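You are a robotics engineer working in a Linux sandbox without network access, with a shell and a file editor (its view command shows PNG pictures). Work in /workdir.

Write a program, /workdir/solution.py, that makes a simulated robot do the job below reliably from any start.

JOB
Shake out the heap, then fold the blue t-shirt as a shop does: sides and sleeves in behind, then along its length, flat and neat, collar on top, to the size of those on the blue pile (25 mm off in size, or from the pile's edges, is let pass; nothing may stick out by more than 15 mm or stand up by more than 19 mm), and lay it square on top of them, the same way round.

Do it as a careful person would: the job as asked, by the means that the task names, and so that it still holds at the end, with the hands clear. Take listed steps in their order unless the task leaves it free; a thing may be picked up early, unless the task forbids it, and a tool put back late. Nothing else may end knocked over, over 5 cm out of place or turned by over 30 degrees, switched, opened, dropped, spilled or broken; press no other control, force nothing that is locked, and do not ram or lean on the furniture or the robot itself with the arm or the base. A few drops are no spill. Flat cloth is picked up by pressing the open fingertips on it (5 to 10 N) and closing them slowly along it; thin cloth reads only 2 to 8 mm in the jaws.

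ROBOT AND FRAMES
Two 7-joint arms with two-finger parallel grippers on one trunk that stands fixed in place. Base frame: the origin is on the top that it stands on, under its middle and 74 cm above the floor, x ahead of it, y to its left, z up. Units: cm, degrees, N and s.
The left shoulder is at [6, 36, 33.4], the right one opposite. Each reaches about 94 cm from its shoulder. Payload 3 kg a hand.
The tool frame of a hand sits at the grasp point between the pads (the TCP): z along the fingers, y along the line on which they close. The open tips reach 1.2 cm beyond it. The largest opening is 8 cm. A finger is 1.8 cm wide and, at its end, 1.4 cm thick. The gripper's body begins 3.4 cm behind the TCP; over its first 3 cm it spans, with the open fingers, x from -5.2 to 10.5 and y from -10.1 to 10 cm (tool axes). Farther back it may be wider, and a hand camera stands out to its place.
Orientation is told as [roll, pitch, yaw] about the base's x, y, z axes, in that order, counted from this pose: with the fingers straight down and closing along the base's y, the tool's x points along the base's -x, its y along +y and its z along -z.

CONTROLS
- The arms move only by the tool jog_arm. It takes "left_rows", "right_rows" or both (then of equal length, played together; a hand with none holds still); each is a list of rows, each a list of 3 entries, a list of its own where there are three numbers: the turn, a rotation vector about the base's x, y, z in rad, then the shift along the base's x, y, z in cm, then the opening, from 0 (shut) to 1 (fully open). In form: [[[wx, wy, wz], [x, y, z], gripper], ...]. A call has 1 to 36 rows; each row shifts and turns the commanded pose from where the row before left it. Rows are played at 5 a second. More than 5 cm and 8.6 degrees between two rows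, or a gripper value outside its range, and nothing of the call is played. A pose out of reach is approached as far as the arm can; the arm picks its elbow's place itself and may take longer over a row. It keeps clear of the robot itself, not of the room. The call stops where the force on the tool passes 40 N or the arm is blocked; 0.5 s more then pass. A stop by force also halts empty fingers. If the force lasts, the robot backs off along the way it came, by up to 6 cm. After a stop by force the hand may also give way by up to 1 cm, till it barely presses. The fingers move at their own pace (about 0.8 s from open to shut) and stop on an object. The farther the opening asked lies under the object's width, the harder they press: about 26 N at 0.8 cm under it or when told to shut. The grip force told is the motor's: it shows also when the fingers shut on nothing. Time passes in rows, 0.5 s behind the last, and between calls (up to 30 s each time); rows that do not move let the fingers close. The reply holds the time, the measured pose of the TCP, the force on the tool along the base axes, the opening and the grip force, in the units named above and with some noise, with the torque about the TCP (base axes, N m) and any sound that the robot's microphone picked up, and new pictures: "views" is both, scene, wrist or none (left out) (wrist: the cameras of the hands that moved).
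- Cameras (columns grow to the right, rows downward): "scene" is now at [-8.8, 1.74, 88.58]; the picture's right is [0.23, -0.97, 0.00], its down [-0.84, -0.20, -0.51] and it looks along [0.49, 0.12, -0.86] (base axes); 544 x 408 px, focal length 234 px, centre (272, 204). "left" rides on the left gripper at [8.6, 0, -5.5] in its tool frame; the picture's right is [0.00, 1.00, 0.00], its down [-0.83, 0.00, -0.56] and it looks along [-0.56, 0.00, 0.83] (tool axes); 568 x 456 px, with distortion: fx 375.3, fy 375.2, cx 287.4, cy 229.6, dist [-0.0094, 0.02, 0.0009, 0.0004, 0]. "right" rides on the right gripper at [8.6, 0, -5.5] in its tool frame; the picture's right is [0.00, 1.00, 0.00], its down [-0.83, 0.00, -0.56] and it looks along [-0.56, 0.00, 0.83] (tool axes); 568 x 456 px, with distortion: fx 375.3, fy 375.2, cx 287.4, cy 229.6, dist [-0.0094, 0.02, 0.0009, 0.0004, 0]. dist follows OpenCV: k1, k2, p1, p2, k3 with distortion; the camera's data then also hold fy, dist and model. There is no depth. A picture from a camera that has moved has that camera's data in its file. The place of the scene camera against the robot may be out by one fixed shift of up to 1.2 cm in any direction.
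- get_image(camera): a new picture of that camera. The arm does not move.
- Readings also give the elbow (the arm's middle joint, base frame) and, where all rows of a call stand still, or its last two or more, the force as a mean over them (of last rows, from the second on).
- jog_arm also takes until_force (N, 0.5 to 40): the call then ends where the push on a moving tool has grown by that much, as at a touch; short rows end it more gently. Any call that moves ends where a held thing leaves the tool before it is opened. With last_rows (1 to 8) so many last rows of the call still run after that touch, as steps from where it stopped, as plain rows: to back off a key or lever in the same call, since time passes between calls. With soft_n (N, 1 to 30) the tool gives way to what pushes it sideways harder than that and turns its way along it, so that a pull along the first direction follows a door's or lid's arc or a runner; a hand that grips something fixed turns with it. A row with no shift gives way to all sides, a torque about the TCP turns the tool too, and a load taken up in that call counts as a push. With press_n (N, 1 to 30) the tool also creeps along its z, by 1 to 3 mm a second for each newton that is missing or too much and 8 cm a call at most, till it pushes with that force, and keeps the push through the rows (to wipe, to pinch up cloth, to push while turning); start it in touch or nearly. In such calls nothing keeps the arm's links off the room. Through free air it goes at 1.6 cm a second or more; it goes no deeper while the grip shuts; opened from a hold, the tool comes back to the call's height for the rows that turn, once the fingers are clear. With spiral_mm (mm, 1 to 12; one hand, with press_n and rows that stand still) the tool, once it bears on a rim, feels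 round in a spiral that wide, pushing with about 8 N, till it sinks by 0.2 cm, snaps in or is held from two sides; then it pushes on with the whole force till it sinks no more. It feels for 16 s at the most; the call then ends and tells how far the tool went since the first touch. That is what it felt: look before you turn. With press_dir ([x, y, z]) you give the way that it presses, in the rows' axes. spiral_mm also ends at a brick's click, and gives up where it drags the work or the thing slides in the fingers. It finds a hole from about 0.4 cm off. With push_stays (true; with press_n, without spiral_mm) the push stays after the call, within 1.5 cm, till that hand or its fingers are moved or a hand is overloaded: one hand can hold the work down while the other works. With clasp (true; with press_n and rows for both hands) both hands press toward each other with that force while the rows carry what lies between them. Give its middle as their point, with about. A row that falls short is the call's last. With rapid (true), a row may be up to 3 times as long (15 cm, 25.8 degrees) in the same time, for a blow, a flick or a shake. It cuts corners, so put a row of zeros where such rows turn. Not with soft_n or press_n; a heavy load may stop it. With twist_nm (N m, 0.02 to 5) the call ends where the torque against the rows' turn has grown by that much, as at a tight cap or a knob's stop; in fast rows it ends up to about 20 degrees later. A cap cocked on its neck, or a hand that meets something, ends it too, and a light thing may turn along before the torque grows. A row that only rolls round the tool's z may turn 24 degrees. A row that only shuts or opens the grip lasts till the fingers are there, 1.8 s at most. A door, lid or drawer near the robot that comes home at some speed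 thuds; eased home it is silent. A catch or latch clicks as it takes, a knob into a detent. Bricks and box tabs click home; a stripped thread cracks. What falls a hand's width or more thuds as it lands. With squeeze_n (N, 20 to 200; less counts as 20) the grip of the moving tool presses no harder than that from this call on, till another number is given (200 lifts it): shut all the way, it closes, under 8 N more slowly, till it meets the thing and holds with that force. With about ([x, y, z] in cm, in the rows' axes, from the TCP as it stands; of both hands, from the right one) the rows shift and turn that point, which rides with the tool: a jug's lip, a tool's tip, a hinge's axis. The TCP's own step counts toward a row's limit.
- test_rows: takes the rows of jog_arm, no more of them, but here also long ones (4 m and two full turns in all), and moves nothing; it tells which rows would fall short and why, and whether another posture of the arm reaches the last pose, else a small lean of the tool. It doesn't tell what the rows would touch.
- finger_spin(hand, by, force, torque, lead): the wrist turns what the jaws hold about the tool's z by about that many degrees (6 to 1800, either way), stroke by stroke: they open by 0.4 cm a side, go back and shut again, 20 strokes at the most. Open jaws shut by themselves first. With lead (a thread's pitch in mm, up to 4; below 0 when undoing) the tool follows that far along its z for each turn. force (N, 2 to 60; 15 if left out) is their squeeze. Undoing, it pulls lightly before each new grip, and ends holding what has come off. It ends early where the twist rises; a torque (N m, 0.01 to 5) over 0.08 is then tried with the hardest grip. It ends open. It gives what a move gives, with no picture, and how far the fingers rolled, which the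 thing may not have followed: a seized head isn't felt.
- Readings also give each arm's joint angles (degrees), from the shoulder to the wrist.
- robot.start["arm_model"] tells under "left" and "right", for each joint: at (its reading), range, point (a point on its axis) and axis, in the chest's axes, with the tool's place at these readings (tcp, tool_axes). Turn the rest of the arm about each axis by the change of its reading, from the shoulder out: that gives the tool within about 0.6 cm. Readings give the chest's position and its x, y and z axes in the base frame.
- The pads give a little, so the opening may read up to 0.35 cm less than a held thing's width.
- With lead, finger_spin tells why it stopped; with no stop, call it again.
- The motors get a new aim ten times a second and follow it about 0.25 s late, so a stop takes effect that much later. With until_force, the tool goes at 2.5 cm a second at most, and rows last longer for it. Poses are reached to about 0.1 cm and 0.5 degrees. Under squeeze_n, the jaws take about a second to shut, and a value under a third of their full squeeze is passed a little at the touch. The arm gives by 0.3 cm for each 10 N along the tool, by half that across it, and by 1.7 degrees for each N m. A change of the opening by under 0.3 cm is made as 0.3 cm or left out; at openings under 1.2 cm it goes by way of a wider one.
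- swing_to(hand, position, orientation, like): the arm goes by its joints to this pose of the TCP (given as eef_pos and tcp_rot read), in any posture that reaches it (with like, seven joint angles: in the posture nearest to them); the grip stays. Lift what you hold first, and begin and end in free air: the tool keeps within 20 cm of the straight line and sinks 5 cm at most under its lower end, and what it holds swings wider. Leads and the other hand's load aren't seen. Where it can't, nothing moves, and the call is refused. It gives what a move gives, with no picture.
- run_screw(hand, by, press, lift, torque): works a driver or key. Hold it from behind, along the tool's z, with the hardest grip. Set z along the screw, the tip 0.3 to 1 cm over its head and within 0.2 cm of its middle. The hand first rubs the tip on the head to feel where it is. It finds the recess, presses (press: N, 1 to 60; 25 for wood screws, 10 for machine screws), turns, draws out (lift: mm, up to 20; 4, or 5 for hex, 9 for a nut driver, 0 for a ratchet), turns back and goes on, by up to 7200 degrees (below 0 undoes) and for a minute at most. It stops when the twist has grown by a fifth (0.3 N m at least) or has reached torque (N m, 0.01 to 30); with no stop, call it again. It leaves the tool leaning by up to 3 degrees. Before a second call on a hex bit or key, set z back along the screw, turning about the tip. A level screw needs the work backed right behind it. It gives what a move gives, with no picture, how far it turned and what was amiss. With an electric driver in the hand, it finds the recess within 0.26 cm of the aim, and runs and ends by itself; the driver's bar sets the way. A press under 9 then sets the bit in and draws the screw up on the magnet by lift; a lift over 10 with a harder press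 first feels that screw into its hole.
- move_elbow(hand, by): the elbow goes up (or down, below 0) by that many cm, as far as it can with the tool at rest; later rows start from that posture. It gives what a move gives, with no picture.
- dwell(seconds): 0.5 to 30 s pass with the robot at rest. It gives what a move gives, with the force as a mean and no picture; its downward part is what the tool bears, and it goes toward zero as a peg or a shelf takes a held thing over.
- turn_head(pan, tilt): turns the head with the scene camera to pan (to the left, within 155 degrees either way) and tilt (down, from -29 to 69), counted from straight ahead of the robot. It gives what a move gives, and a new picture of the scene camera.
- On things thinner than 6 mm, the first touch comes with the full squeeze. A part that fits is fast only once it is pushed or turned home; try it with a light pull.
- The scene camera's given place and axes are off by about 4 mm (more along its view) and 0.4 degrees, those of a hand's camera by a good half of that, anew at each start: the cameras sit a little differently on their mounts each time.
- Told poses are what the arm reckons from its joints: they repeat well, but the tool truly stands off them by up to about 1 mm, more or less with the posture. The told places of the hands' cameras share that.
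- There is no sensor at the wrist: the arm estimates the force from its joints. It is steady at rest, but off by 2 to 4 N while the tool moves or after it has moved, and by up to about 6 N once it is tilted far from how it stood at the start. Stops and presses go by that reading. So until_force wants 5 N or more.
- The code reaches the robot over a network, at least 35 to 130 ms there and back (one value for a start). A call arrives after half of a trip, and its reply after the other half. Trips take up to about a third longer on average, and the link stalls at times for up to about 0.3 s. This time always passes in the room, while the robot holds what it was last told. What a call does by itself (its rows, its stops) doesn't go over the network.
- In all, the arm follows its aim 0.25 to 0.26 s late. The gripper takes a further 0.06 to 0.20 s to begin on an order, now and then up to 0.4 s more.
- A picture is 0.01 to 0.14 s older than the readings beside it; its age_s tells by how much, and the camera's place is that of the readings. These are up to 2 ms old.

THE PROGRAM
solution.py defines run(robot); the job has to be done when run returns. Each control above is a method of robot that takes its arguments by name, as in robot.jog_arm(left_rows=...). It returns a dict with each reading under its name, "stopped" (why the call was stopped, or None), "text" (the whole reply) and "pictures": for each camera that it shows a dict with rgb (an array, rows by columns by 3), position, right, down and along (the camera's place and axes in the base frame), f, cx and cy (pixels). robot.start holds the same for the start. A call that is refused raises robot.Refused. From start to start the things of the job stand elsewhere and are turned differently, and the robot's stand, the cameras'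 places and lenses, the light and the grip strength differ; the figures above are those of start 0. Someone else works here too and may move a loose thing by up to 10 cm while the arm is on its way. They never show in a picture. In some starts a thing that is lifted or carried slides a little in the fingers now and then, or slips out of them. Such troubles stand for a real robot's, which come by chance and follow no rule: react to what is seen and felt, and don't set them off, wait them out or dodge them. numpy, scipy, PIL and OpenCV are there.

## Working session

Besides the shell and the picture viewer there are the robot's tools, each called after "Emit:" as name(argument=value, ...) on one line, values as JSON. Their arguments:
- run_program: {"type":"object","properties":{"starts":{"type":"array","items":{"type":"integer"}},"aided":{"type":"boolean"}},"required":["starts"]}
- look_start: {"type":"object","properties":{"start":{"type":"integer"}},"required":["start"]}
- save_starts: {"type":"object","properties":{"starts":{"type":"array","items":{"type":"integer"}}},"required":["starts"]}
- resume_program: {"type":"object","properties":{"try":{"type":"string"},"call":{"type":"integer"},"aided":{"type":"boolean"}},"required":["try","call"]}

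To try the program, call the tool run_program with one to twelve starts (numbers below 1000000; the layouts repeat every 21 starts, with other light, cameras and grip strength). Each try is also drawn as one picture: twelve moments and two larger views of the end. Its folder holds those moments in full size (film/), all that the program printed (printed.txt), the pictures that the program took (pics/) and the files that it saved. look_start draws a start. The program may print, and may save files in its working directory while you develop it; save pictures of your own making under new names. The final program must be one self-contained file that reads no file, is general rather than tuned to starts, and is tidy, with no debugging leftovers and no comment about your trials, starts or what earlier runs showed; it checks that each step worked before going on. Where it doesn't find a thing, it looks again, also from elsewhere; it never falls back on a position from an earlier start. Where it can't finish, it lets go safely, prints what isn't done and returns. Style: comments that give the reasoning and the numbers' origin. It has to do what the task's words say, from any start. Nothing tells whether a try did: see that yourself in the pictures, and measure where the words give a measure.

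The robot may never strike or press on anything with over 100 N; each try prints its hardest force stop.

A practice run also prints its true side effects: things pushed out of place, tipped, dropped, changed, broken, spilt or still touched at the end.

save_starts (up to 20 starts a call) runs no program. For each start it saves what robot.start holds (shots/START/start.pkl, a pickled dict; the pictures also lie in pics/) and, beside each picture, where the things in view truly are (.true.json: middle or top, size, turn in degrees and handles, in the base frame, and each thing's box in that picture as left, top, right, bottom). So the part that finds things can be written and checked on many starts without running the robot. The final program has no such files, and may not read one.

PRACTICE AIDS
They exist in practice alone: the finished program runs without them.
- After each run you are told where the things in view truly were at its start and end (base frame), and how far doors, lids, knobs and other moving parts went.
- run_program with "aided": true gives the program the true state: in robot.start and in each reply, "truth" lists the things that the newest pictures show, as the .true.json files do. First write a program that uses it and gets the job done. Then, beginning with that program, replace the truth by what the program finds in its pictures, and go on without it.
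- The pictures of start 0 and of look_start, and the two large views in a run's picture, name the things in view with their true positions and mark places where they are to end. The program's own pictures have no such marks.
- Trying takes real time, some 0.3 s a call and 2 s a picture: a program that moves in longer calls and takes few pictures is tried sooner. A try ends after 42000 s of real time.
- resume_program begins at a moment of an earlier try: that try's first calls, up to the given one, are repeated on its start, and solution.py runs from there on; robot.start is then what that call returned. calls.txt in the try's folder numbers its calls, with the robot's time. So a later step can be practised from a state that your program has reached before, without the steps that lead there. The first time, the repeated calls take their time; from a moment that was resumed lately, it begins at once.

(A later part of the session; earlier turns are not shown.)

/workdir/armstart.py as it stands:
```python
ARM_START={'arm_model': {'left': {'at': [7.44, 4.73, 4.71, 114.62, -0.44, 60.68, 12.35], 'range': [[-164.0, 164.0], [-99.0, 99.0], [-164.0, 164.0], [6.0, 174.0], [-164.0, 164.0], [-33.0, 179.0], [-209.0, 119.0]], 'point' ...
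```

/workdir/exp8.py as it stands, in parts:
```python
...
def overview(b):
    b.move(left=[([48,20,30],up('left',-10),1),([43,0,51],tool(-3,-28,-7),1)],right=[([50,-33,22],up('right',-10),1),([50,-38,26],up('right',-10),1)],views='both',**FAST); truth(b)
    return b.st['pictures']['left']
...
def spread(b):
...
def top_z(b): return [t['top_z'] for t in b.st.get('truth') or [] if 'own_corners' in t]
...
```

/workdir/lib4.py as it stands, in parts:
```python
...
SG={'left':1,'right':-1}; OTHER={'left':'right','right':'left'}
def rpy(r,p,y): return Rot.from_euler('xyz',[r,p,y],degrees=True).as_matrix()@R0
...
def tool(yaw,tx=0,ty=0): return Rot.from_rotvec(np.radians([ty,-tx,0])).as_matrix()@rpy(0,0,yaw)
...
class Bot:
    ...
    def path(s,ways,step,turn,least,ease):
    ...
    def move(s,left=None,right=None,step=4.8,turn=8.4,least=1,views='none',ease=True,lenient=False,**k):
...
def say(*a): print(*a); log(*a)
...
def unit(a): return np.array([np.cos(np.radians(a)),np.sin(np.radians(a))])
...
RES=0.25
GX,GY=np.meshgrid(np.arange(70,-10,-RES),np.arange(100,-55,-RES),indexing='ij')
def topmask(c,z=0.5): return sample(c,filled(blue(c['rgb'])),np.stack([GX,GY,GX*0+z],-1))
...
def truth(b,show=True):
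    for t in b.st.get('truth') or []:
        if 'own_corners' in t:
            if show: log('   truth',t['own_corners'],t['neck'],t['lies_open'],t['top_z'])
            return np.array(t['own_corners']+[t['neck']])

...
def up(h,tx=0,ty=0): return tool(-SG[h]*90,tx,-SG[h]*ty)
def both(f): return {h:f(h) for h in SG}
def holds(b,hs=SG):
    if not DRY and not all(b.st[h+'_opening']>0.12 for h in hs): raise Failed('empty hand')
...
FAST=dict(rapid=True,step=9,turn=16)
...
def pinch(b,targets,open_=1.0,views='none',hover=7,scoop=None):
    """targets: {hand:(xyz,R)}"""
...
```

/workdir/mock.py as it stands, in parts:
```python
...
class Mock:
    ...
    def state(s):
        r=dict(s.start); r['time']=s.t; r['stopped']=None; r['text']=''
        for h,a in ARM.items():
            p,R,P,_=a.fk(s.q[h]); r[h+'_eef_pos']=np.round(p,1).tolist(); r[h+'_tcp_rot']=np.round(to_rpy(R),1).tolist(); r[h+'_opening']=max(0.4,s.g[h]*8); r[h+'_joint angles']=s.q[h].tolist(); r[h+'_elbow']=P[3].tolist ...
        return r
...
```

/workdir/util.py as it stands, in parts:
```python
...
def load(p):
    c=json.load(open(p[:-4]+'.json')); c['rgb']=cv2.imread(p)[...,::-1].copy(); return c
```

View /tmp/m.png

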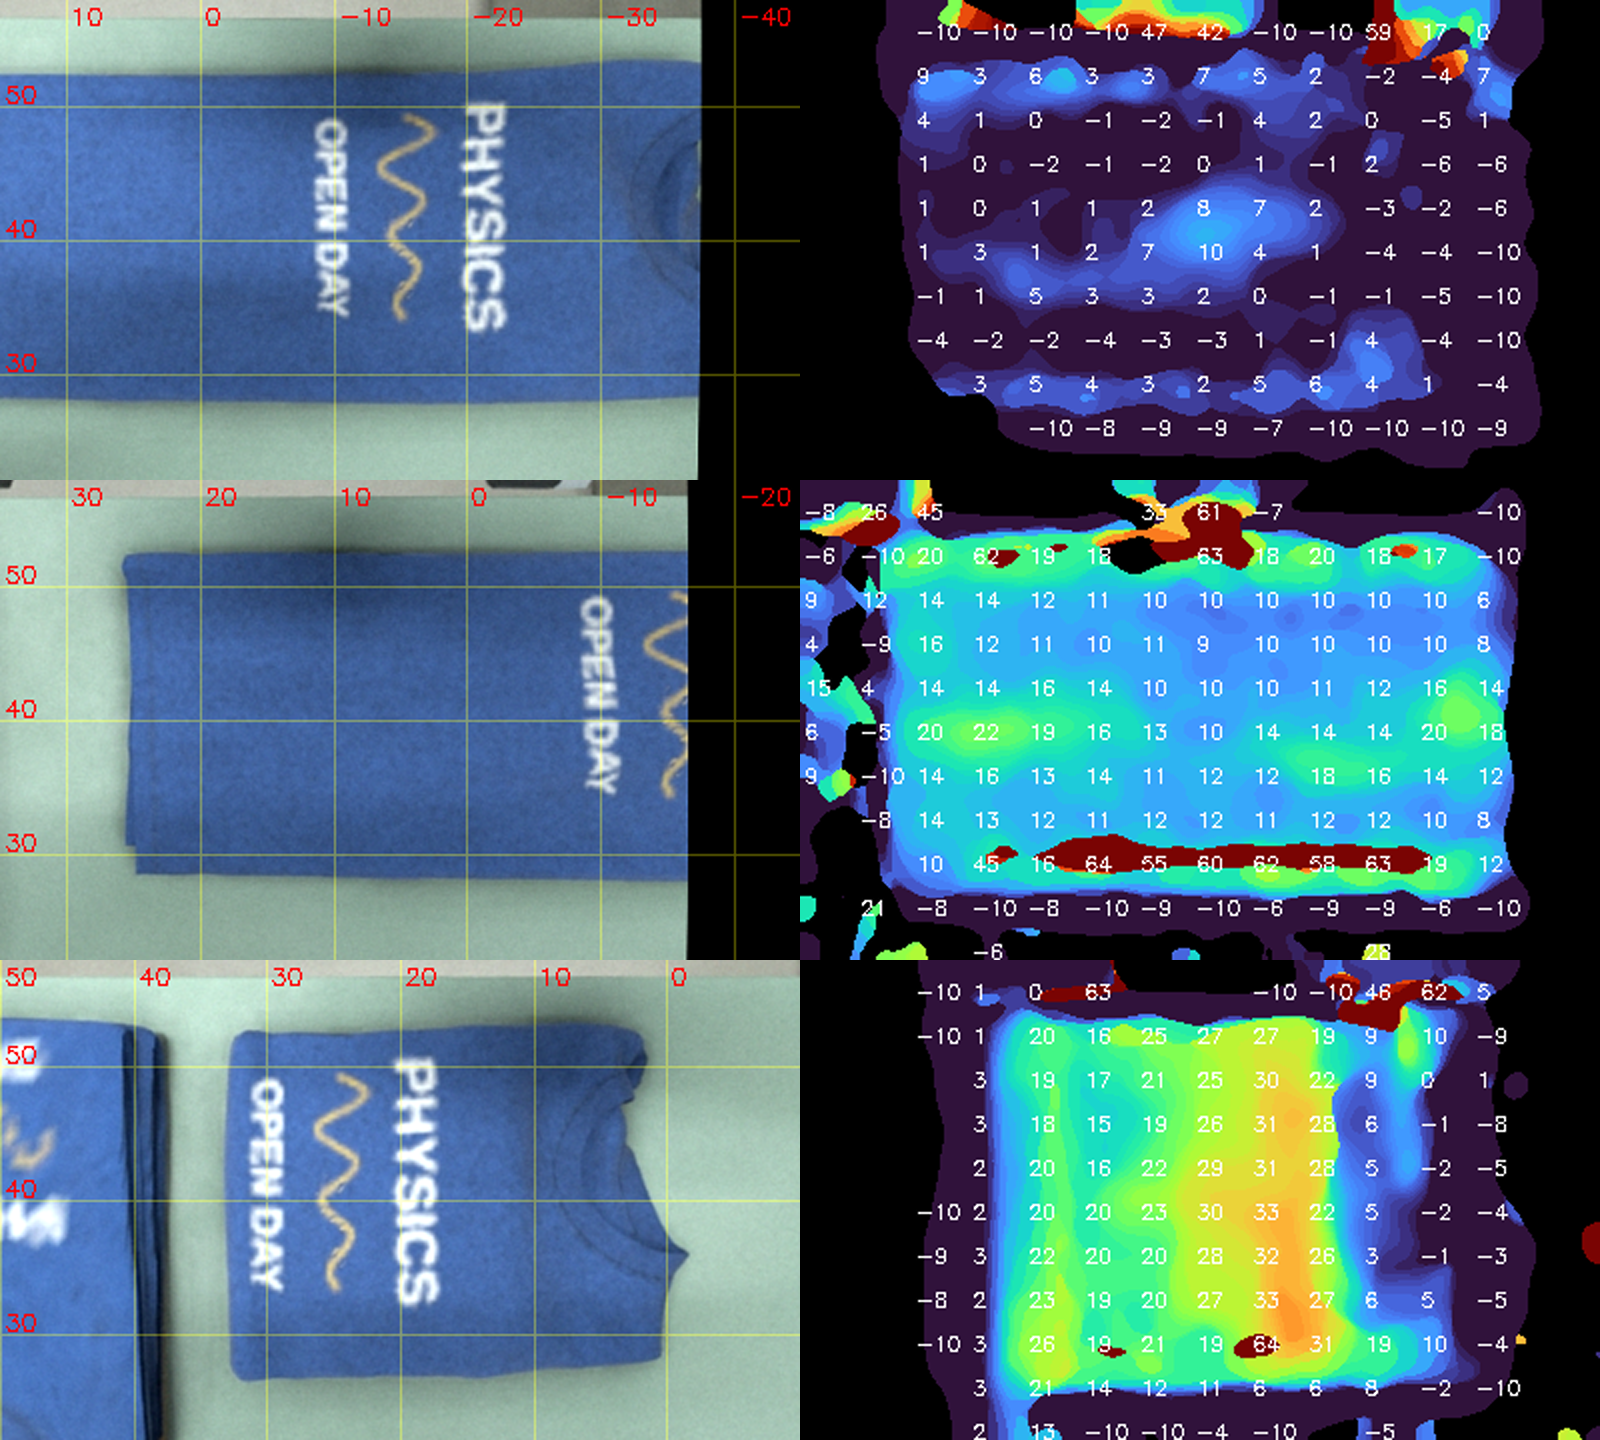

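```bash
cd /workdir && python3 - <<'E'
import json,glob
f=sorted(glob.glob('shots/3/pics/*scene*.true.json'))[0]
for t in json.load(open(f)) if isinstance(json.load(open(f)),list) else json.load(open(f)).values(): print(t)
E
cat kin.py | head -40
```

```text
0.0
[{'name': 'blue t-shirt', 'centre': [43.8, 10.8, 4.4], 'corners': [[50.8, 19.9, 0.3], [29.2, 17.4, 0.7], [36.6, -0.1, 1.0], [51.3, 4.5, 6.1]], 'top_z': 14.4, 'own_corners': [[42.9, 20.2, 0.4], [45.6, 9.8, 0.2], [31.2, 18.9, 1.2], [49.7, 17.7, 0.1]], 'lies_open': 0.12, 'neck': [40.6, -0.1, 0.5], 'box': [263, 168, 317, 223]}]
import numpy as np, pickle
from scipy.spatial.transform import Rotation as Rot
R0=np.diag([-1.,1.,-1.])
def rpy(r,p,y): return Rot.from_euler('xyz',[r,p,y],degrees=True).as_matrix()@R0
def to_rpy(R): return Rot.from_matrix(R@R0.T).as_euler('xyz',degrees=True)
S=pickle.load(open('/workdir/shots/0/start.pkl','rb'))
def rod(a,t):
    K=np.array([[0,-a[2],a[1]],[a[2],0,-a[0]],[-a[1],a[0],0]]); return np.eye(3)+np.sin(t)*K+(1-np.cos(t))*K@K
class Arm:
    def __init__(s,h):
        m=S['arm_model'][h]; s.h=h
        s.at=np.array(m['at']); s.rng=np.array(m['range']); s.pt=np.array(m['point'])+[0,0,33.4]
        s.ax=np.array(m['axis']); s.ax/=np.linalg.norm(s.ax,axis=1)[:,None]
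        s.tcp=np.array(m['tcp'])+[0,0,33.4]; s.R=np.array(m['tool_axes']).T
    def fk(s,q):
        R=np.eye(3); t=np.zeros(3); P=[];A=[]
        for i in range(7):
            p=R@s.pt[i]+t; a=R@s.ax[i]; P.append(p);A.append(a)
            Q=rod(a,np.radians(q[i]-s.at[i])); R=Q@R; t=Q@(t-p)+p
        return R@s.tcp+t,R@s.R,np.array(P),np.array(A)
    def ik(s,q,p,R,it=30,null=0.0):
        q=np.array(q,float)
        for _ in range(it):
            x,Q,P,A=s.fk(q)
            e=np.r_[(p-x)/100,Rot.from_matrix(R@Q.T).as_rotvec()*0.3]
            if np.linalg.norm(e)<1e-4 and not null: break
            J=np.vstack([np.cross(A,(x-P)/100).T,A.T*0.3])
            Ji=J.T@np.linalg.inv(J@J.T+1e-4*np.eye(6))
            d=Ji@e
            if null: d+=(np.eye(7)-Ji@J)@(np.radians(np.array([0,0,0,120,0,60,0])-q))*null
            d*=min(1,0.2/np.abs(d).max())
            q=np.clip(q+np.degrees(d),s.rng[:,0],s.rng[:,1])
        x,Q,P,A=s.fk(q)
        return q,np.linalg.norm(p-x),np.degrees(Rot.from_matrix(R@Q.T).magnitude()),P
    def go(s,q,p,R,null=0.0):
        x,Q,_,_=s.fk(q); p=np.array(p,float); w=Rot.from_matrix(R@Q.T).as_rotvec()
        n=int(max(np.linalg.norm(p-x)/4,np.linalg.norm(w)/0.12))+1
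        for k in range(1,n+1):
            q,e,er,P=s.ik(q,x+(p-x)*k/n,Rot.from_rotvec(w*k/n).as_matrix()@Q,it=8 if k<n else 40,null=null)
        return q,e,er,P
```

```bash
cd /workdir && grep -l "folded" shots/*/pics/*.true.json | head -3; python3 - <<'E'
import json,glob
for f in sorted(glob.glob('shots/[0-2]/pics/*.true.json')):
    for t in json.load(open(f))['things'] if 'things' in json.load(open(f)) else list(json.load(open(f)).values())[1]:
        if 'own_corners' not in t: print(f[6:9],t)
E
cat > pile2.py <<'E'
PILE_TOP=4.7
class Rect:
    def __init__(s,c,a,length=35.2,width=27.5):
        s.c,s.a,s.length,s.width=np.array(c,float),a,length,width; s.u,s.v=unit(a),unit(a+90)
    def at(s,along,across): return s.c+s.u*along+s.v*across
    def moved(s,c,a): return Rect(c,a,s.length,s.width)
    def __repr__(s): return 'Rect(%.1f %.1f a=%.1f %.1fx%.1f)'%(*s.c,s.a,s.length,s.width)
def rect_of(P,ref=0):
    a=(cv2.minAreaRect(P.astype(np.float32))[2]-ref+45)%90-45+ref
    U,V=P@unit(a),P@unit(a+90)
    return Rect(unit(a)*(U.min()+U.max())/2+unit(a+90)*(V.min()+V.max())/2,a,np.ptp(U),np.ptp(V))
def things(b):
    say('    ',[(t['name'][:5],t['centre'],t['yaw']) for t in b.st.get('truth') or [] if 'own_corners' not in t])
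def fit_outline(m,guess):
    D=(ndi.distance_transform_edt(m)-ndi.distance_transform_edt(~m))*RES
    L,W=guess.length/2,guess.width/2; t=np.linspace(0,1,14)
    edge=np.r_[np.c_[-L+6+(2*L-7)*t,W+0*t],np.c_[-L+6+(2*L-7)*t,-W+0*t],np.c_[L+0*t,(W-1)*(2*t-1)]]
    inner=np.array([(x,y) for x in np.linspace(-L+6,L-2,4) for y in np.linspace(-W+2,W-2,4)])
    Q=np.r_[edge,inner]; best=np.r_[guess.c,guess.a]
    for reach,cap in ((12,3),(2,1.5),(0.5,0.8)):
        g=np.linspace(-reach,reach,13); T=best+np.stack(np.meshgrid(g,g,2.5*g),-1).reshape(-1,3)
        co,si=np.cos(np.radians(T[:,2:])),np.sin(np.radians(T[:,2:]))
        X,Y=T[:,:1]+co*Q[:,0]-si*Q[:,1],T[:,1:2]+si*Q[:,0]+co*Q[:,1]
        d=ndi.map_coordinates(D,[(GX[0,0]-X)/RES,(GY[0,0]-Y)/RES],order=1,mode='nearest')
        d[:,len(edge):]=np.minimum(d[:,len(edge):],0)
        cost=np.minimum(np.abs(d),cap).mean(1)/cap; best=T[cost.argmin()]
    return guess.moved(best[:2],best[2]),cost.min()
def look_down(b,at,z=45):
    b.move(left=([at[0]+9,at[1],z],rpy(0,34,0),1),views='wrist',**FAST)
    return b.st['pictures']['left']
def look_pile(b,guess,z=PILE_TOP):
    r,misfit=fit_outline(topmask(look_down(b,guess.c),z),guess)
    say('pile',r,'misfit %.2f'%misfit); things(b)
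    return r
def push(b,now,goal,face):
    """face: direction of the push in the pile's frame: 0 on the collar end, 90 on the right side, 180 on the fold, -90 on the left side"""
    half,other=(now.length/2-0.5,now.width/2) if face%180==0 else (now.width/2,now.length/2-0.5)
    turn=goal.a-now.a; mid=Rect(now.c,now.a+face+turn/2)
    ahead=(goal.c-now.c)@mid.u; aside=np.clip((goal.c-now.c)@mid.v,-0.45*ahead,0.45*ahead)
    turn=np.clip(turn,-4*ahead,4*ahead)
    spot=np.clip(-(132*np.radians(turn)+half*aside)/ahead,5.5-other,other-5.5)
    lean=20 if face==-90 else 38
    def hand(t,gap,z):
        r=Rect(Rect(now.c,now.a+face+turn*t/2).at(ahead*t,aside*t),now.a+face+turn*t)
        return ([*r.at(-half-gap-(1.45 if lean<30 else 2.05),spot),z],tool(yaw+turn*t,*(lean*r.u)),1)
    yaw={-90:-92,90:-92,180:-2,0:-182}[face]+now.a
    say('push face %d ahead %.1f aside %.1f turn %.1f spot %.1f'%(face,ahead,aside,turn,spot))
    b.move(left=hand(0,2.5,17),ease=False,**FAST)
    b.move(left=hand(0,2.5,1.7),ease=False,step=3)
    b.move(left=[hand(t,0,1.7) for t in np.linspace(0,1,7)],step=1.5,ease=False,views='scene')
    b.move(left=[hand(1,2,2.0),hand(1,3,17)],ease=False)
    return now.moved(Rect(now.c,now.a+face+turn/2).at(ahead,aside),now.a+turn)
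E
cat > res2.py <<'E'
def survey(b,c,z=38):
    for dy in (-7,7): look_down(b,(c[0],c[1]+dy),z)
    truth(b); return b.st['pictures']['left']
PARK=([50,-36,24],up('right',-10),1)
def pair(line,w,spread=(5,20)):
    def at(h,s,z,lean=0,more=0,out=None):
        o=spread[h=='right'] if out is None else out
        return ([*line.at(s,SG[h]*(w+more)/2),z],tool(line.a-90+180*(h=='right'),*(-SG[h]*o*line.v+lean*line.u)),0)
    return at
def take_across(b,at,s,op,z=1.4):
    p=at('right',s,18)[0]
    b.move(left=(np.array(at('left',s,26)[0])+[5,8,0],tool(0,-5),op),right=([p[0],min(p[1],-8)-14,24],tool(140,-10),op),**FAST)
    b.move(right=(p,tool(180,-20),op),**FAST)
    pinch(b,both(lambda h:at(h,s,z)[:2]),open_=op,views='wrist'); truth(b)
    say('pinch',b.st['left_opening'],b.st['right_opening'])
def drop(b,u,op=0.5):
    P=both(b.pos); R=both(b.rot); u=np.r_[u,0]
    b.move(**both(lambda h:[(None,None,op),(None,None,op),(P[h]+u*1+[0,0,4],R[h],op),(P[h]+u*1+[0,0,12],R[h],op)]),ease=False)
    b.move(right=([52,-15,24],tool(150,-10),1),**FAST); b.move(right=PARK,**FAST)
def outline(b,c,z):
    P=shirt_pts(b,c,z); y0,y1=P[:,1].min(),P[:,1].max()
    X=lambda v:(float(P[np.abs(P[:,1]-v)<0.5][:,0].min()),float(P[np.abs(P[:,1]-v)<0.5][:,0].max()))
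    say('outline y %.1f %.1f'%(y0,y1),'x',[X(v) for v in np.linspace(y0+5,y1-2,5)],'top',top_z(b))
    return y1,X(y1-3)
def park(b,yf,xs):
    at=pair(Rect((np.mean(xs),0),90),xs[1]-xs[0]-3.2)
    take_across(b,at,yf,0.85)
    L={'left':-1,'right':0}
    b.move(**both(lambda h:[at(h,yf,6,0,0.6),at(h,yf-22,24,30*L[h],1)]),views='scene'); truth(b); holds(b)
    b.move(**both(lambda h:[at(h,yf-10,7,-20,1),at(h,yf-4.5,2.8,-20,1)])); truth(b)
    drop(b,unit(90))
def turn_in(b,home,goal):
    mid=home.moved(goal.c+[5,19],45)
    now=look_pile(b,push(b,home,mid,-90))
    return look_pile(b,push(b,now,goal,180))
def turn_out(b,now,home):
    mid=home.moved(now.c+[5,19],45)
    now=look_pile(b,push(b,now,mid,0),6.5)
    return look_pile(b,push(b,now,home,90),6.5)
def climb(b,y1,xs,r,H=15,op=0.65):
    w=xs[1]-xs[0]-3.2; at=pair(Rect((np.mean(xs),0),90),w); s=y1+0.4-op*4
    take_across(b,at,s,op,1.6)
    on=pair(r,w); end=r.length/2-3
    b.move(**both(lambda h:[at(h,s+1,6,0,0.6),on(h,-20,H,-10,1)]),views='scene'); truth(b); holds(b)
    b.move(**both(lambda h:on(h,-8,H,-10,1)),step=3,views='scene'); truth(b)
    b.move(**both(lambda h:on(h,4,H,-5,1,None if h=='left' else 10)),step=3,views='scene'); truth(b)
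    b.move(**both(lambda h:on(h,end,PILE_TOP+3,-20 if h=='left' else 5,1,8 if h=='left' else 3)),step=3,views='both'); truth(b); holds(b)
    drop(b,r.u)
def run(robot):
    b=Bot(robot); home=b.pile=Rect((35.1,51.9),1.7,35.3,27.6)
    try:
        park(b,-7.7,(28.0,52.5))
        y1,xs=outline(b,look_down(b,(40,-12)),2.0); truth(b)
        b.pile=r=turn_in(b,home,home.moved((np.mean(xs)+0.5,y1+20),90))
        climb(b,y1,xs,r)
        b.pile=None; outline(b,survey(b,r.c,43),7.0); things(b)
        turn_out(b,r,home)
        outline(b,survey(b,home.c,43),7.0); things(b)
    except Failed as e: say('FAILED',e)
E
cat lib4.py armstart.py exp8.py pile2.py res2.py > solution.py
cat > /tmp/d10.py <<'E'
import sys; sys.path.insert(0,'/workdir')
import os; os.chdir('/tmp')
from mock import Mock
exec(open('/workdir/solution.py').read()); ARM_START=None
def blob(x0,x1,y0,y1):
    X,Y=np.meshgrid(np.arange(x0,x1,.25),np.arange(y0,y1,.25)); return np.stack([X.ravel(),Y.ravel()],1)
m=Mock(quiet=len(sys.argv)>1); b=Bot(m); m.quiet,q=True,m.quiet; overview(b); m.start=m.state(); m.quiet=q
shirt_pts=lambda *a,**k:blob(28,53,-43,-8.5)
fit_outline=lambda m,g:(g,0)
run(m)
E
python3 /tmp/d10.py
```

```text
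   t=3 left [35.  0. 26.] q [ 32  -9  18 139   8  53  45] min x 7 min y 7 q4 139 
   t=3 right [ 51. -22.  24.] q [  18   -1   -2  133    3   58 -125] min x 11 min y -36 q4 137 
   t=4 right [51. -8. 18.] q [  24   18    6  116    9   64 -156] min x 16 min y -32 q4 129 
   t=6 left [30. -8.  8.] q [ 43  19  17 138 -26  23  82] min x 10 min y 1 q4 142 
   t=6 right [51. -8.  9.] q [  24   28    5  117    9   53 -157] min x 23 min y -28 q4 117 
   t=7 left [30. -8.  1.] q [ 49  30   9 135 -35  16  90] min x 19 min y 1 q4 137 
   t=7 right [51. -8.  2.] q [  25   37    5  115    9   46 -158] min x 27 min y -26 q4 117 
   t=8 left [30. -8.  1.] q [ 49  30   9 135 -35  16  90] min x 20 min y 1 q4 135 
   t=8 right [51. -8.  2.] q [  25   37    5  115    9   46 -158] min x 29 min y -25 q4 115 
pinch 0.4 0.4
   t=9 left [ 29. -30.  24.] q [ 42  25  29 115 -16  14  80] min x 18 min y -12 q4 138 
   t=9 right [ 51. -30.  24.] q [  11    3   -4  127    3   70 -174] min x 16 min y -35 q4 127 
   t=11 left [ 29. -12.   3.] q [ 55  33   3 137 -29 -11  86] min x 18 min y -10 q4 137 Q6 
   t=11 right [ 51. -12.   3.] q [  27   37    3  111  -10   60 -143] min x 18 min y -34 q4 127 
   t=13 left [ 29. -11.  15.] q [ 21  14  38 144 -23   5  79] min x 17 min y 3 q4 144 Q6 
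   t=13 right [ 51. -11.  15.] q [  27   25    4  111   -8   72 -144] min x 24 min y -26 q4 111 
   t=14 right [ 52. -15.  24.] q [  23    4    1  126    5   59 -129] min x 16 min y -32 q4 126 
   t=16 right [ 50. -36.  24.] q [ 11  -6 -11 138  -1  58 -89] min x 11 min y -37 q4 138 
   t=17 left [ 49. -12.  45.] q [-2 35 63 73 -5 92 53] min x 17 min y -0 q4 138 
outline y -43.0 -8.8 x [(28.0, 52.75), (28.0, 52.75), (28.0, 52.75), (28.0, 52.75), (28.0, 52.75)] top []
push face -90 ahead 24.1 aside 1.3 turn 43.3 spot -4.9
   swing left [34 22  9 72 21 94 38]
   t=20 left [30. 69. 17.] q [  37  -11  -96  142    1   54 -148] min x -7 min y 5 q4 161 
   swing left [ -60    1    1  142   13   55 -158]
   t=24 left [30. 69.  2.] q [ -60   24    3  140   18   34 -164] min x 12 min y 45 q4 142 
   t=26 left [32. 38.  2.] q [ -42   19   34  159  141    9 -198] min x 16 min y 39 q4 165 
   t=32 left [30. 39.  2.] q [ -46   18   36  162  136   10 -196] min x 20 min y 40 q4 162 
   t=33 left [30. 39.  6.] q [ -66    2   64  171  114   14 -162] min x 15 min y 37 q4 171 
FAILED no room for the arm
```

```bash
cd /workdir && python3 - <<'E'
s=open('pile2.py').read()
s=s.replace("lean=20 if face==-90 else 38","lean=10 if face in (-90,180) else 38").replace("(1.45 if lean<30 else 2.05)","(1.1 if lean<30 else 2.05)")
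s=s.replace("b.move(left=[hand(1,2,2.0),hand(1,3,17)],ease=False)","b.move(left=[hand(1,1,2.0),hand(1,1,7),hand(1,-2,17)],ease=face==-90)")
open('pile2.py','w').write(s)
s=open('res2.py').read()
s=s.replace("+[5,19],45)","+[7,13],35)").replace("at(h,yf-10,7,-20,1),at(h,yf-4.5,2.8,-20,1)","at(h,yf-10,7,-15,1),at(h,yf-4.5,2.8,-15,1)")
open('res2.py','w').write(s)
E
cat lib4.py armstart.py exp8.py pile2.py res2.py > solution.py; python3 /tmp/d10.py | tail -n +19
```

```text
   t=17 left [ 49. -12.  45.] q [ 7 28 47 73  5 92 47] min x 14 min y -1 q4 136 
outline y -43.0 -8.8 x [(28.0, 52.75), (28.0, 52.75), (28.0, 52.75), (28.0, 52.75), (28.0, 52.75)] top []
push face -90 ahead 30.3 aside 3.4 turn 33.3 spot -4.1
   swing left [35 22  7 72 21 94 38]
   t=20 left [30. 69. 17.] q [  21  -13  -78  148  -10   44 -138] min x -6 min y 5 q4 160 
   swing left [ -56   -3    1  148    9   43 -152]
   t=24 left [30. 69.  2.] q [ -57   23    3  146   14   20 -158] min x 11 min y 43 q4 148 
   t=26 left [36. 34.  2.] q [ -52   36   59  163   66  -24 -122] min x 17 min y 29 q4 168 Q6 
FAILED no room for the arm
```

```bash
cd /workdir && ls && wc -l *.py && cat lib4.py
```

```text
armstart.py
dry7.py
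dry8.py
exp3.py
exp4.py
exp5.py
exp6.py
exp7.py
exp8.py
hang.py
kin.py
lg
lib0.py
lib1.py
lib2.py
lib3.py
lib4.py
log.txt
mock.py
montage.py
ov.py
ov2.py
picks.py
pics
pile.py
pile2.py
pk.py
res1.py
res2.py
runs
shots
solution.py
start0
stereo.py
util.py
     1 armstart.py
    18 dry7.py
    13 dry8.py
    64 exp3.py
    81 exp4.py
    54 exp5.py
   153 exp6.py
   122 exp7.py
   166 exp8.py
    14 hang.py
    51 kin.py
    89 lib0.py
   170 lib1.py
   189 lib2.py
   203 lib3.py
   224 lib4.py
    48 mock.py
    13 montage.py
    24 ov.py
    13 ov2.py
    12 picks.py
    39 pile.py
    52 pile2.py
     7 pk.py
    49 res1.py
    59 res2.py
   502 solution.py
    33 stereo.py
    24 util.py
  2487 total
import numpy as np, cv2, time
from scipy import ndimage as ndi
from scipy.spatial.transform import Rotation as Rot
R0=np.diag([-1.,1.,-1.])
SG={'left':1,'right':-1}; OTHER={'left':'right','right':'left'}
def rpy(r,p,y): return Rot.from_euler('xyz',[r,p,y],degrees=True).as_matrix()@R0
def to_rpy(R): return Rot.from_matrix(R@R0.T).as_euler('xyz',degrees=True)
def tool(yaw,tx=0,ty=0): return Rot.from_rotvec(np.radians([ty,-tx,0])).as_matrix()@rpy(0,0,yaw)
def near_yaw(yaw,ref): return (yaw-ref+90)%180-90+ref
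def rod(w):
    return cv2.Rodrigues(np.asarray(w,float))[0]
def logr(R):
    return cv2.Rodrigues(R)[0].ravel()
class Arm:
    def __init__(s,start,h):
        m=start['arm_model'][h]; c=np.array(start['chest position']); s.h=h
        s.at=np.array(m['at']); s.rng=np.array(m['range']); s.pt=np.array(m['point'])+c
        s.ax=np.array(m['axis']); s.ax/=np.linalg.norm(s.ax,axis=1)[:,None]
        s.tcp=np.array(m['tcp'])+c; s.R=np.array(m['tool_axes']).T
    def fk(s,q):
        R=np.eye(3); t=np.zeros(3); P=np.empty((7,3)); A=np.empty((7,3)); d=np.radians(q-s.at)
        for i in range(7):
            P[i]=R@s.pt[i]+t; A[i]=R@s.ax[i]
            Q=rod(A[i]*d[i]); R=Q@R; t=Q@(t-P[i])+P[i]
        return R@s.tcp+t,R@s.R,P,A
    def step(s,q,p,R,swivel=0.0):
        x,Q,P,A=s.fk(q)
        e=np.r_[(p-x)/100,logr(R@Q.T)*0.3]; n=np.linalg.norm(e)
        r=(x-P)/100
        J=np.vstack([(A[:,[1,2,0]]*r[:,[2,0,1]]-A[:,[2,0,1]]*r[:,[1,2,0]]).T,A.T*0.3])
        d=J.T@np.linalg.solve(J@J.T+(1e-4+0.5*n*n)*np.eye(6),e)
        if swivel:
            k=np.linalg.svd(J)[2][-1]; v=np.cross(A[:3],P[3]-P[:3]).T@k[:3]
            d+=k*np.radians(swivel)*np.sign(v@np.cross(P[4]-P[0],P[3]-P[0]))
        d*=min(1,0.3/(np.abs(d).max()+1e-9))
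        return np.clip(q+np.degrees(d),s.rng[:,0],s.rng[:,1]),P,n*100
    def room(s,q,P):
        return min(P[3,0]+11,P[3,1]+40,P[4:,1].min()+46,np.hypot(*P[3,:2])-18,(np.minimum(q-s.rng[:,0],s.rng[:,1]-q).min()-2)/2,(60-abs(s.swivel(P)))/5)
    def swivel(s,P):
        u=P[4]-P[0]; u/=np.linalg.norm(u); side=np.cross([0,0,1],u); side/=np.linalg.norm(side); e=P[3]-P[0]
        return np.degrees(np.arctan2(e@side,e@np.cross(u,side)))
    def follow(s,q,poses,allow=0):
        """how many of the poses the arm passes with room to spare, and the least room on that way"""
        least=99; allow=min(allow,s.room(q,s.fk(q)[2])-0.3)
        for n,(p,R,_) in enumerate(poses):
            for _ in range(4): q,P,e=s.step(q,p,R)
            room=s.room(q,P)
            if room<allow or e>1.5: return n,least
            least=min(least,room)
        return len(poses),least
    def swivelled(s,q,by):
        p,R,_,_=s.fk(q)
        for _ in range(int(abs(by)//8)): q=s.step(q,p,R,8*np.sign(by))[0]
        for _ in range(3): q=s.step(q,p,R)[0]
        return q
    def upright(s,q):
        """the elbow-up posture with the tool where it is"""
        p,R,P,_=s.fk(q); d=P[4]-P[0]; D=np.linalg.norm(d)
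        rise=np.degrees(np.arcsin(d[2]/D)+np.arccos(np.clip((32.7**2+D*D-39.3**2)/(2*32.7*D),-1,1)))
        best=None
        for q7 in (q[6],q[6]+60,q[6]-60):
            k=np.array([-SG[s.h]*np.degrees(np.arctan2(d[1],d[0])),90-rise-14.6,0,q[3],0,60,q7]); k=np.clip(k,s.rng[:,0],s.rng[:,1])
            for _ in range(25): k,_,e=s.step(k,p,R)
            if e<0.05: return k
        return q
    def eased(s,p,R,axis=None):
        """R, leant along the line from the shoulder by the least that keeps the arm neither folded up nor stretched out"""
        S=s.pt[1]; out=np.r_[(p-S)[:2],0]; out/=np.linalg.norm(out); level=np.cross(out,[0,0,1])
        if axis is None: axis=level
        t=np.radians(np.arange(-70,71,2.0))[:,None]; z=R[:,2]
        z=z*np.cos(t)+np.cross(axis,z)*np.sin(t)+axis*(axis@z)*(1-np.cos(t))
        n=np.cross(level,z); n/=np.linalg.norm(n,axis=1)[:,None]
        d=p-21*z-8.8*n-S; D=np.linalg.norm(d,axis=1)
        rise=np.arcsin(d[:,2]/D)+np.arccos(np.clip((32.7**2+D*D-39.3**2)/(2*32.7*D),-1,1))
        E=S[:2]+32.7*np.cos(rise)[:,None]*d[:,:2]/np.linalg.norm(d[:,:2],axis=1)[:,None]
        lack=np.maximum.reduce([D-67,27-D,-8-E[:,0],-41-E[:,1],0*D])
        return rod(axis*t[np.argmin(lack+0.5*np.abs(t[:,0])),0])@R
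class Failed(Exception): pass
class Bot:
    def __init__(s,robot):
        s.r=robot; s.st=robot.start; s.n=0
        s.arm={h:Arm(ARM_START or s.st,h) for h in SG}
        s.grip={h:(1.0 if s.st[h+'_opening']>2.5 else 0.0) for h in SG}
    def pos(s,h): return np.array(s.st[h+'_eef_pos'],float)
    def rot(s,h): return rpy(*s.st[h+'_tcp_rot'])
    def q(s,h): return np.array(s.st[h+'_joint angles'],float)
    def call(s,name,**k):
        t=time.time()
        r=getattr(s.r,name)(**k)
        if 'left_eef_pos' in r: s.st=r
        s.n+=1
        st=s.st
        log(s.n,name,'t=%.1f real=%.0f'%(st['time'],time.time()-t),*[x for h in SG for x in (h[0].upper(),st[h+'_eef_pos'],np.round(st[h+'_tcp_rot']).astype(int).tolist(),st[h+'_opening'],'F',st[h+'_wrist_force'],'E',np.round(st[h+'_elbow']).astype(int).tolist())],r.get('stopped') or '')
        return r
    def posture(s,h,poses,want=0):
        a=s.arm[h]; q=s.q(h); n,room=a.follow(q,poses); high=s.pos(h)[2]>12
        wound=s.grip[h]>0 and high and (abs(q[2])>45 or abs(a.swivel(a.fk(q)[2]))>30)
        if n==len(poses) and not wound and (not want or room>=want): return n
        best=(n+min(room,3)/10-wound*0.5,n,q)
        if high:
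            top=a.upright(q)
            for by in (0,16,-16,32,-32,48,-48):
                q2=a.swivelled(top,by)
                if a.room(q2,a.fk(q2)[2])<0 or (s.grip[h]==0 and np.linalg.norm(a.fk((q+q2)/2)[0]-s.pos(h))>4): continue
                n2,r2=a.follow(q2,poses)
                if n2+min(r2,3)/10>best[0]+0.05 and (n2==len(poses) or n<4): best=(n2+min(r2,3)/10,n2,q2)
                if best[0]>=len(poses)+0.25: break
        log('   posture',h,'%d -> %.2f of %d'%(n,best[0],len(poses)),'wound' if wound else '',np.round(q).astype(int),np.round(best[2]).astype(int))
        if best[2] is not q:
            try: s.call('swing_to',hand=h,position=s.pos(h).tolist(),orientation=s.st[h+'_tcp_rot'],like=best[2].tolist())
            except s.r.Refused as e: log('   refused',e)
            n=a.follow(s.q(h),poses)[0]
        if n<len(poses) and (n<4 or not high): n=a.follow(s.q(h),poses,-2)[0]
        return n if n==len(poses) else max(n-1,min(n,1))
    def prepare(s,**ways):
        for h,poses in s.path(ways,4.8,8.4,1,True).items(): s.posture(h,poses,1.0)
    def path(s,ways,step,turn,least,ease):
        poses={h:[] for h in ways}; now={h:(s.pos(h),s.rot(h),s.grip[h]) for h in ways}
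        for i in range(len(next(iter(ways.values())))):
            goal={h:tuple(o if v is None else v for v,o in zip(w[i],now[h])) for h,w in ways.items()}
            goal={h:(np.maximum(p,[-99,-999,ZMIN]),R,g) for h,(p,R,g) in goal.items()}
            goal={h:(np.array(p,float),s.arm[h].eased(np.array(p,float),R) if ease and ways[h][i][1] is not None else R,g) for h,(p,R,g) in goal.items()}
            w={h:logr(goal[h][1]@now[h][1].T) for h in ways}
            n=max(least,*[int(np.ceil(max(np.linalg.norm(goal[h][0]-now[h][0])/step,np.degrees(np.linalg.norm(w[h]))/turn)-1e-6)) for h in ways])
            for h in ways:
                for j in range(1,n+1):
                    p=now[h][0]+(goal[h][0]-now[h][0])*j/n; R=rod(w[h]*j/n)@now[h][1]
                    poses[h].append((p,s.arm[h].eased(p,R) if ease and j<n else R,goal[h][2]))
            now=goal
        return poses
    def move(s,left=None,right=None,step=4.8,turn=8.4,least=1,views='none',ease=True,lenient=False,**k):
        big=3 if k.get('rapid') else 1
        ways={h:(w if isinstance(w,list) else [w]) for h,w in(('left',left),('right',right)) if w is not None}
        poses=s.path(ways,step,turn,least,ease)
        while True:
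            n=min(36,*[s.posture(h,poses[h]) for h in ways])
            if n==0: raise Failed('no room for the arm')
            rows={}
            for h in ways:
                p,R=s.pos(h),s.rot(h); rows[h+'_rows']=[]
                for q,Q,g in poses[h][:n]:
                    w=logr(Q@R.T); d=q-p
                    w*=min(1,0.149*big/(np.linalg.norm(w)+1e-9)); d*=min(1,4.99*big/(np.linalg.norm(d)+1e-9))
                    rows[h+'_rows'].append([w.tolist(),d.tolist(),float(g)]); p,R=p+d,rod(w)@R; s.grip[h]=g
                poses[h]=poses[h][n:]
            r=s.call('jog_arm',views='none' if poses[h] and 'until_force' not in k else views,**rows,**k)
            if r['stopped'] and 'until_force' not in k and not lenient: raise Failed(r['stopped'])
            if r['stopped'] or not poses[h]: break
        for h in ways: log('   q',h,np.round(s.q(h)).astype(int).tolist())
        return r
    def pic(s,cam):
        r=s.r.get_image(camera=cam); s.n+=1; return r['pictures'][cam]
ARM_START=None; ZMIN=-9
LOG=open('log.txt','w')
def log(*a): print(*a,file=LOG,flush=True)
def say(*a): print(*a); log(*a)
def project(c,P):
    P=np.asarray(P,float)-np.asarray(c['position'])
    z=P@np.asarray(c['along']); z=np.where(z<1e-3,1e-3,z)
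    x=P@np.asarray(c['right'])/z; y=P@np.asarray(c['down'])/z
    if 'dist' in c:
        k1,k2,p1,p2,k3=c['dist']; r2=np.minimum(x*x+y*y,2.0); g=1+k1*r2+k2*r2**2+k3*r2**3
        x,y=x*g+2*p1*x*y+p2*(r2+2*x*x),y*g+p1*(r2+2*y*y)+2*p2*x*y
    return np.stack([c['cx']+c['f']*x,c['cy']+c.get('fy',c['f'])*y],-1)
def blue(rgb):
    f=np.log(cv2.GaussianBlur(rgb.astype(np.float32),(0,0),0.8)+8)
    s=f[...,2]-0.5*(f[...,0]+f[...,1])
    return s>np.median(s[s<np.percentile(s,5)+0.35])+0.3
def filled(m): return ndi.binary_fill_holes(ndi.binary_closing(m,iterations=2)|m)
def sample(c,m,P):
    uv=project(c,P).astype(np.float32)
    return cv2.remap(m.astype(np.float32),uv[...,0],uv[...,1],cv2.INTER_LINEAR)>0.5
def unit(a): return np.array([np.cos(np.radians(a)),np.sin(np.radians(a))])
def heading(d): return np.degrees(np.arctan2(d[1],d[0]))
RES=0.25
GX,GY=np.meshgrid(np.arange(70,-10,-RES),np.arange(100,-55,-RES),indexing='ij')
def topmask(c,z=0.5): return sample(c,filled(blue(c['rgb'])),np.stack([GX,GY,GX*0+z],-1))
def blobs(m):
    l,n=ndi.label(ndi.binary_opening(m,iterations=2))
    out=[np.stack([GX[l==k],GY[l==k]],1) for k in range(1,n+1)]
    return sorted([P for P in out if len(P)*RES**2>30],key=len,reverse=True)
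def shirt_pts(b,c,z=0.5):
    m=topmask(c,z)
    if b.pile is not None:
        r=b.pile; G=np.stack([GX,GY,GX*0+z],-1); o=np.asarray(c['position'])
        for h in (0,PILE_TOP):
            Q=(o+(G-o)*(o[2]-h)/(o[2]-z))[...,:2]-r.c
            m&=(np.abs(Q@r.u)>r.length/2+2)|(np.abs(Q@r.v)>r.width/2+2)
    B=blobs(m)
    if not B: raise Failed('no shirt in view')
    return B[0]
def truth(b,show=True):
    for t in b.st.get('truth') or []:
        if 'own_corners' in t:
            if show: log('   truth',t['own_corners'],t['neck'],t['lies_open'],t['top_z'])
            return np.array(t['own_corners']+[t['neck']])

def ray(c,uv):
    d=np.asarray(c['along'])+np.asarray(c['right'])*(uv[0]-c['cx'])/c['f']+np.asarray(c['down'])*(uv[1]-c['cy'])/c['f']
    return np.asarray(c['position']),d
def up(h,tx=0,ty=0): return tool(-SG[h]*90,tx,-SG[h]*ty)
def both(f): return {h:f(h) for h in SG}
def holds(b,hs=SG):
    if not DRY and not all(b.st[h+'_opening']>0.12 for h in hs): raise Failed('empty hand')
DRY=False
FAST=dict(rapid=True,step=9,turn=16)
STARTS={5316: 0, 5567: 1, 6576: 2, 6187: 3, 6064: 4, 6138: 5, 5168: 6, 6096: 7, 5847: 8, 5280: 9, 6496: 10, 5956: 11, 5262: 12, 6441: 13, 6216: 14, 5380: 15, 5102: 16, 6396: 17, 5414: 18, 5636: 19}
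def pinch(b,targets,open_=1.0,views='none',hover=7,scoop=None):
    """targets: {hand:(xyz,R)}"""
    targets={h:(np.array(p,float),b.arm[h].eased(np.array(p,float)+[0,0,3],R,R[:,1])) for h,(p,R) in targets.items()}
    targets={h:(p+[0,0,1.2*(-R[2,2]-1)+0.9*abs(R[2,0])],R) for h,(p,R) in targets.items()}
    b.move(**{h:([*p[:2],hover+p[2]],R,open_) for h,(p,R) in targets.items()},**FAST)
    if DRY: return b.move(**{h:(None,None,0) for h in targets},ease=False)
    b.move(**{h:[([*p[:2],p[2]+1.2],R,open_),(p,R,open_)] for h,(p,R) in targets.items()},ease=False,lenient=True,views=views)
    still=lambda g:[[0,0,0],[0,0,0],g]
    if scoop: r=b.call('jog_arm',**{h+'_rows':[[[0,0,0],[*(scoop[h]/8),0],open_*(1-k/8)] for k in range(1,9)]+[still(0)] for h in targets},views=views)
    else: r=b.call('jog_arm',**{h+'_rows':[still(0)] for h in targets},views=views)
    if r['stopped']: b.call('jog_arm',**{h+'_rows':[[[0,0,0],[0,0,0.15],0],still(0)] for h in targets},views=views)
    for h in targets: b.grip[h]=0.0
    holds(b,targets)
def shake(b,hs,n=2,a=12,views='none'):
    z=[[0,0,0],[0,0,0],0]
    rows=[[[0,0,0],[0,0,-a],0],z,[[0,0,0],[0,0,a],0],z]*n
    return b.call('jog_arm',**{h+'_rows':rows for h in hs},rapid=True,views=views)
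```

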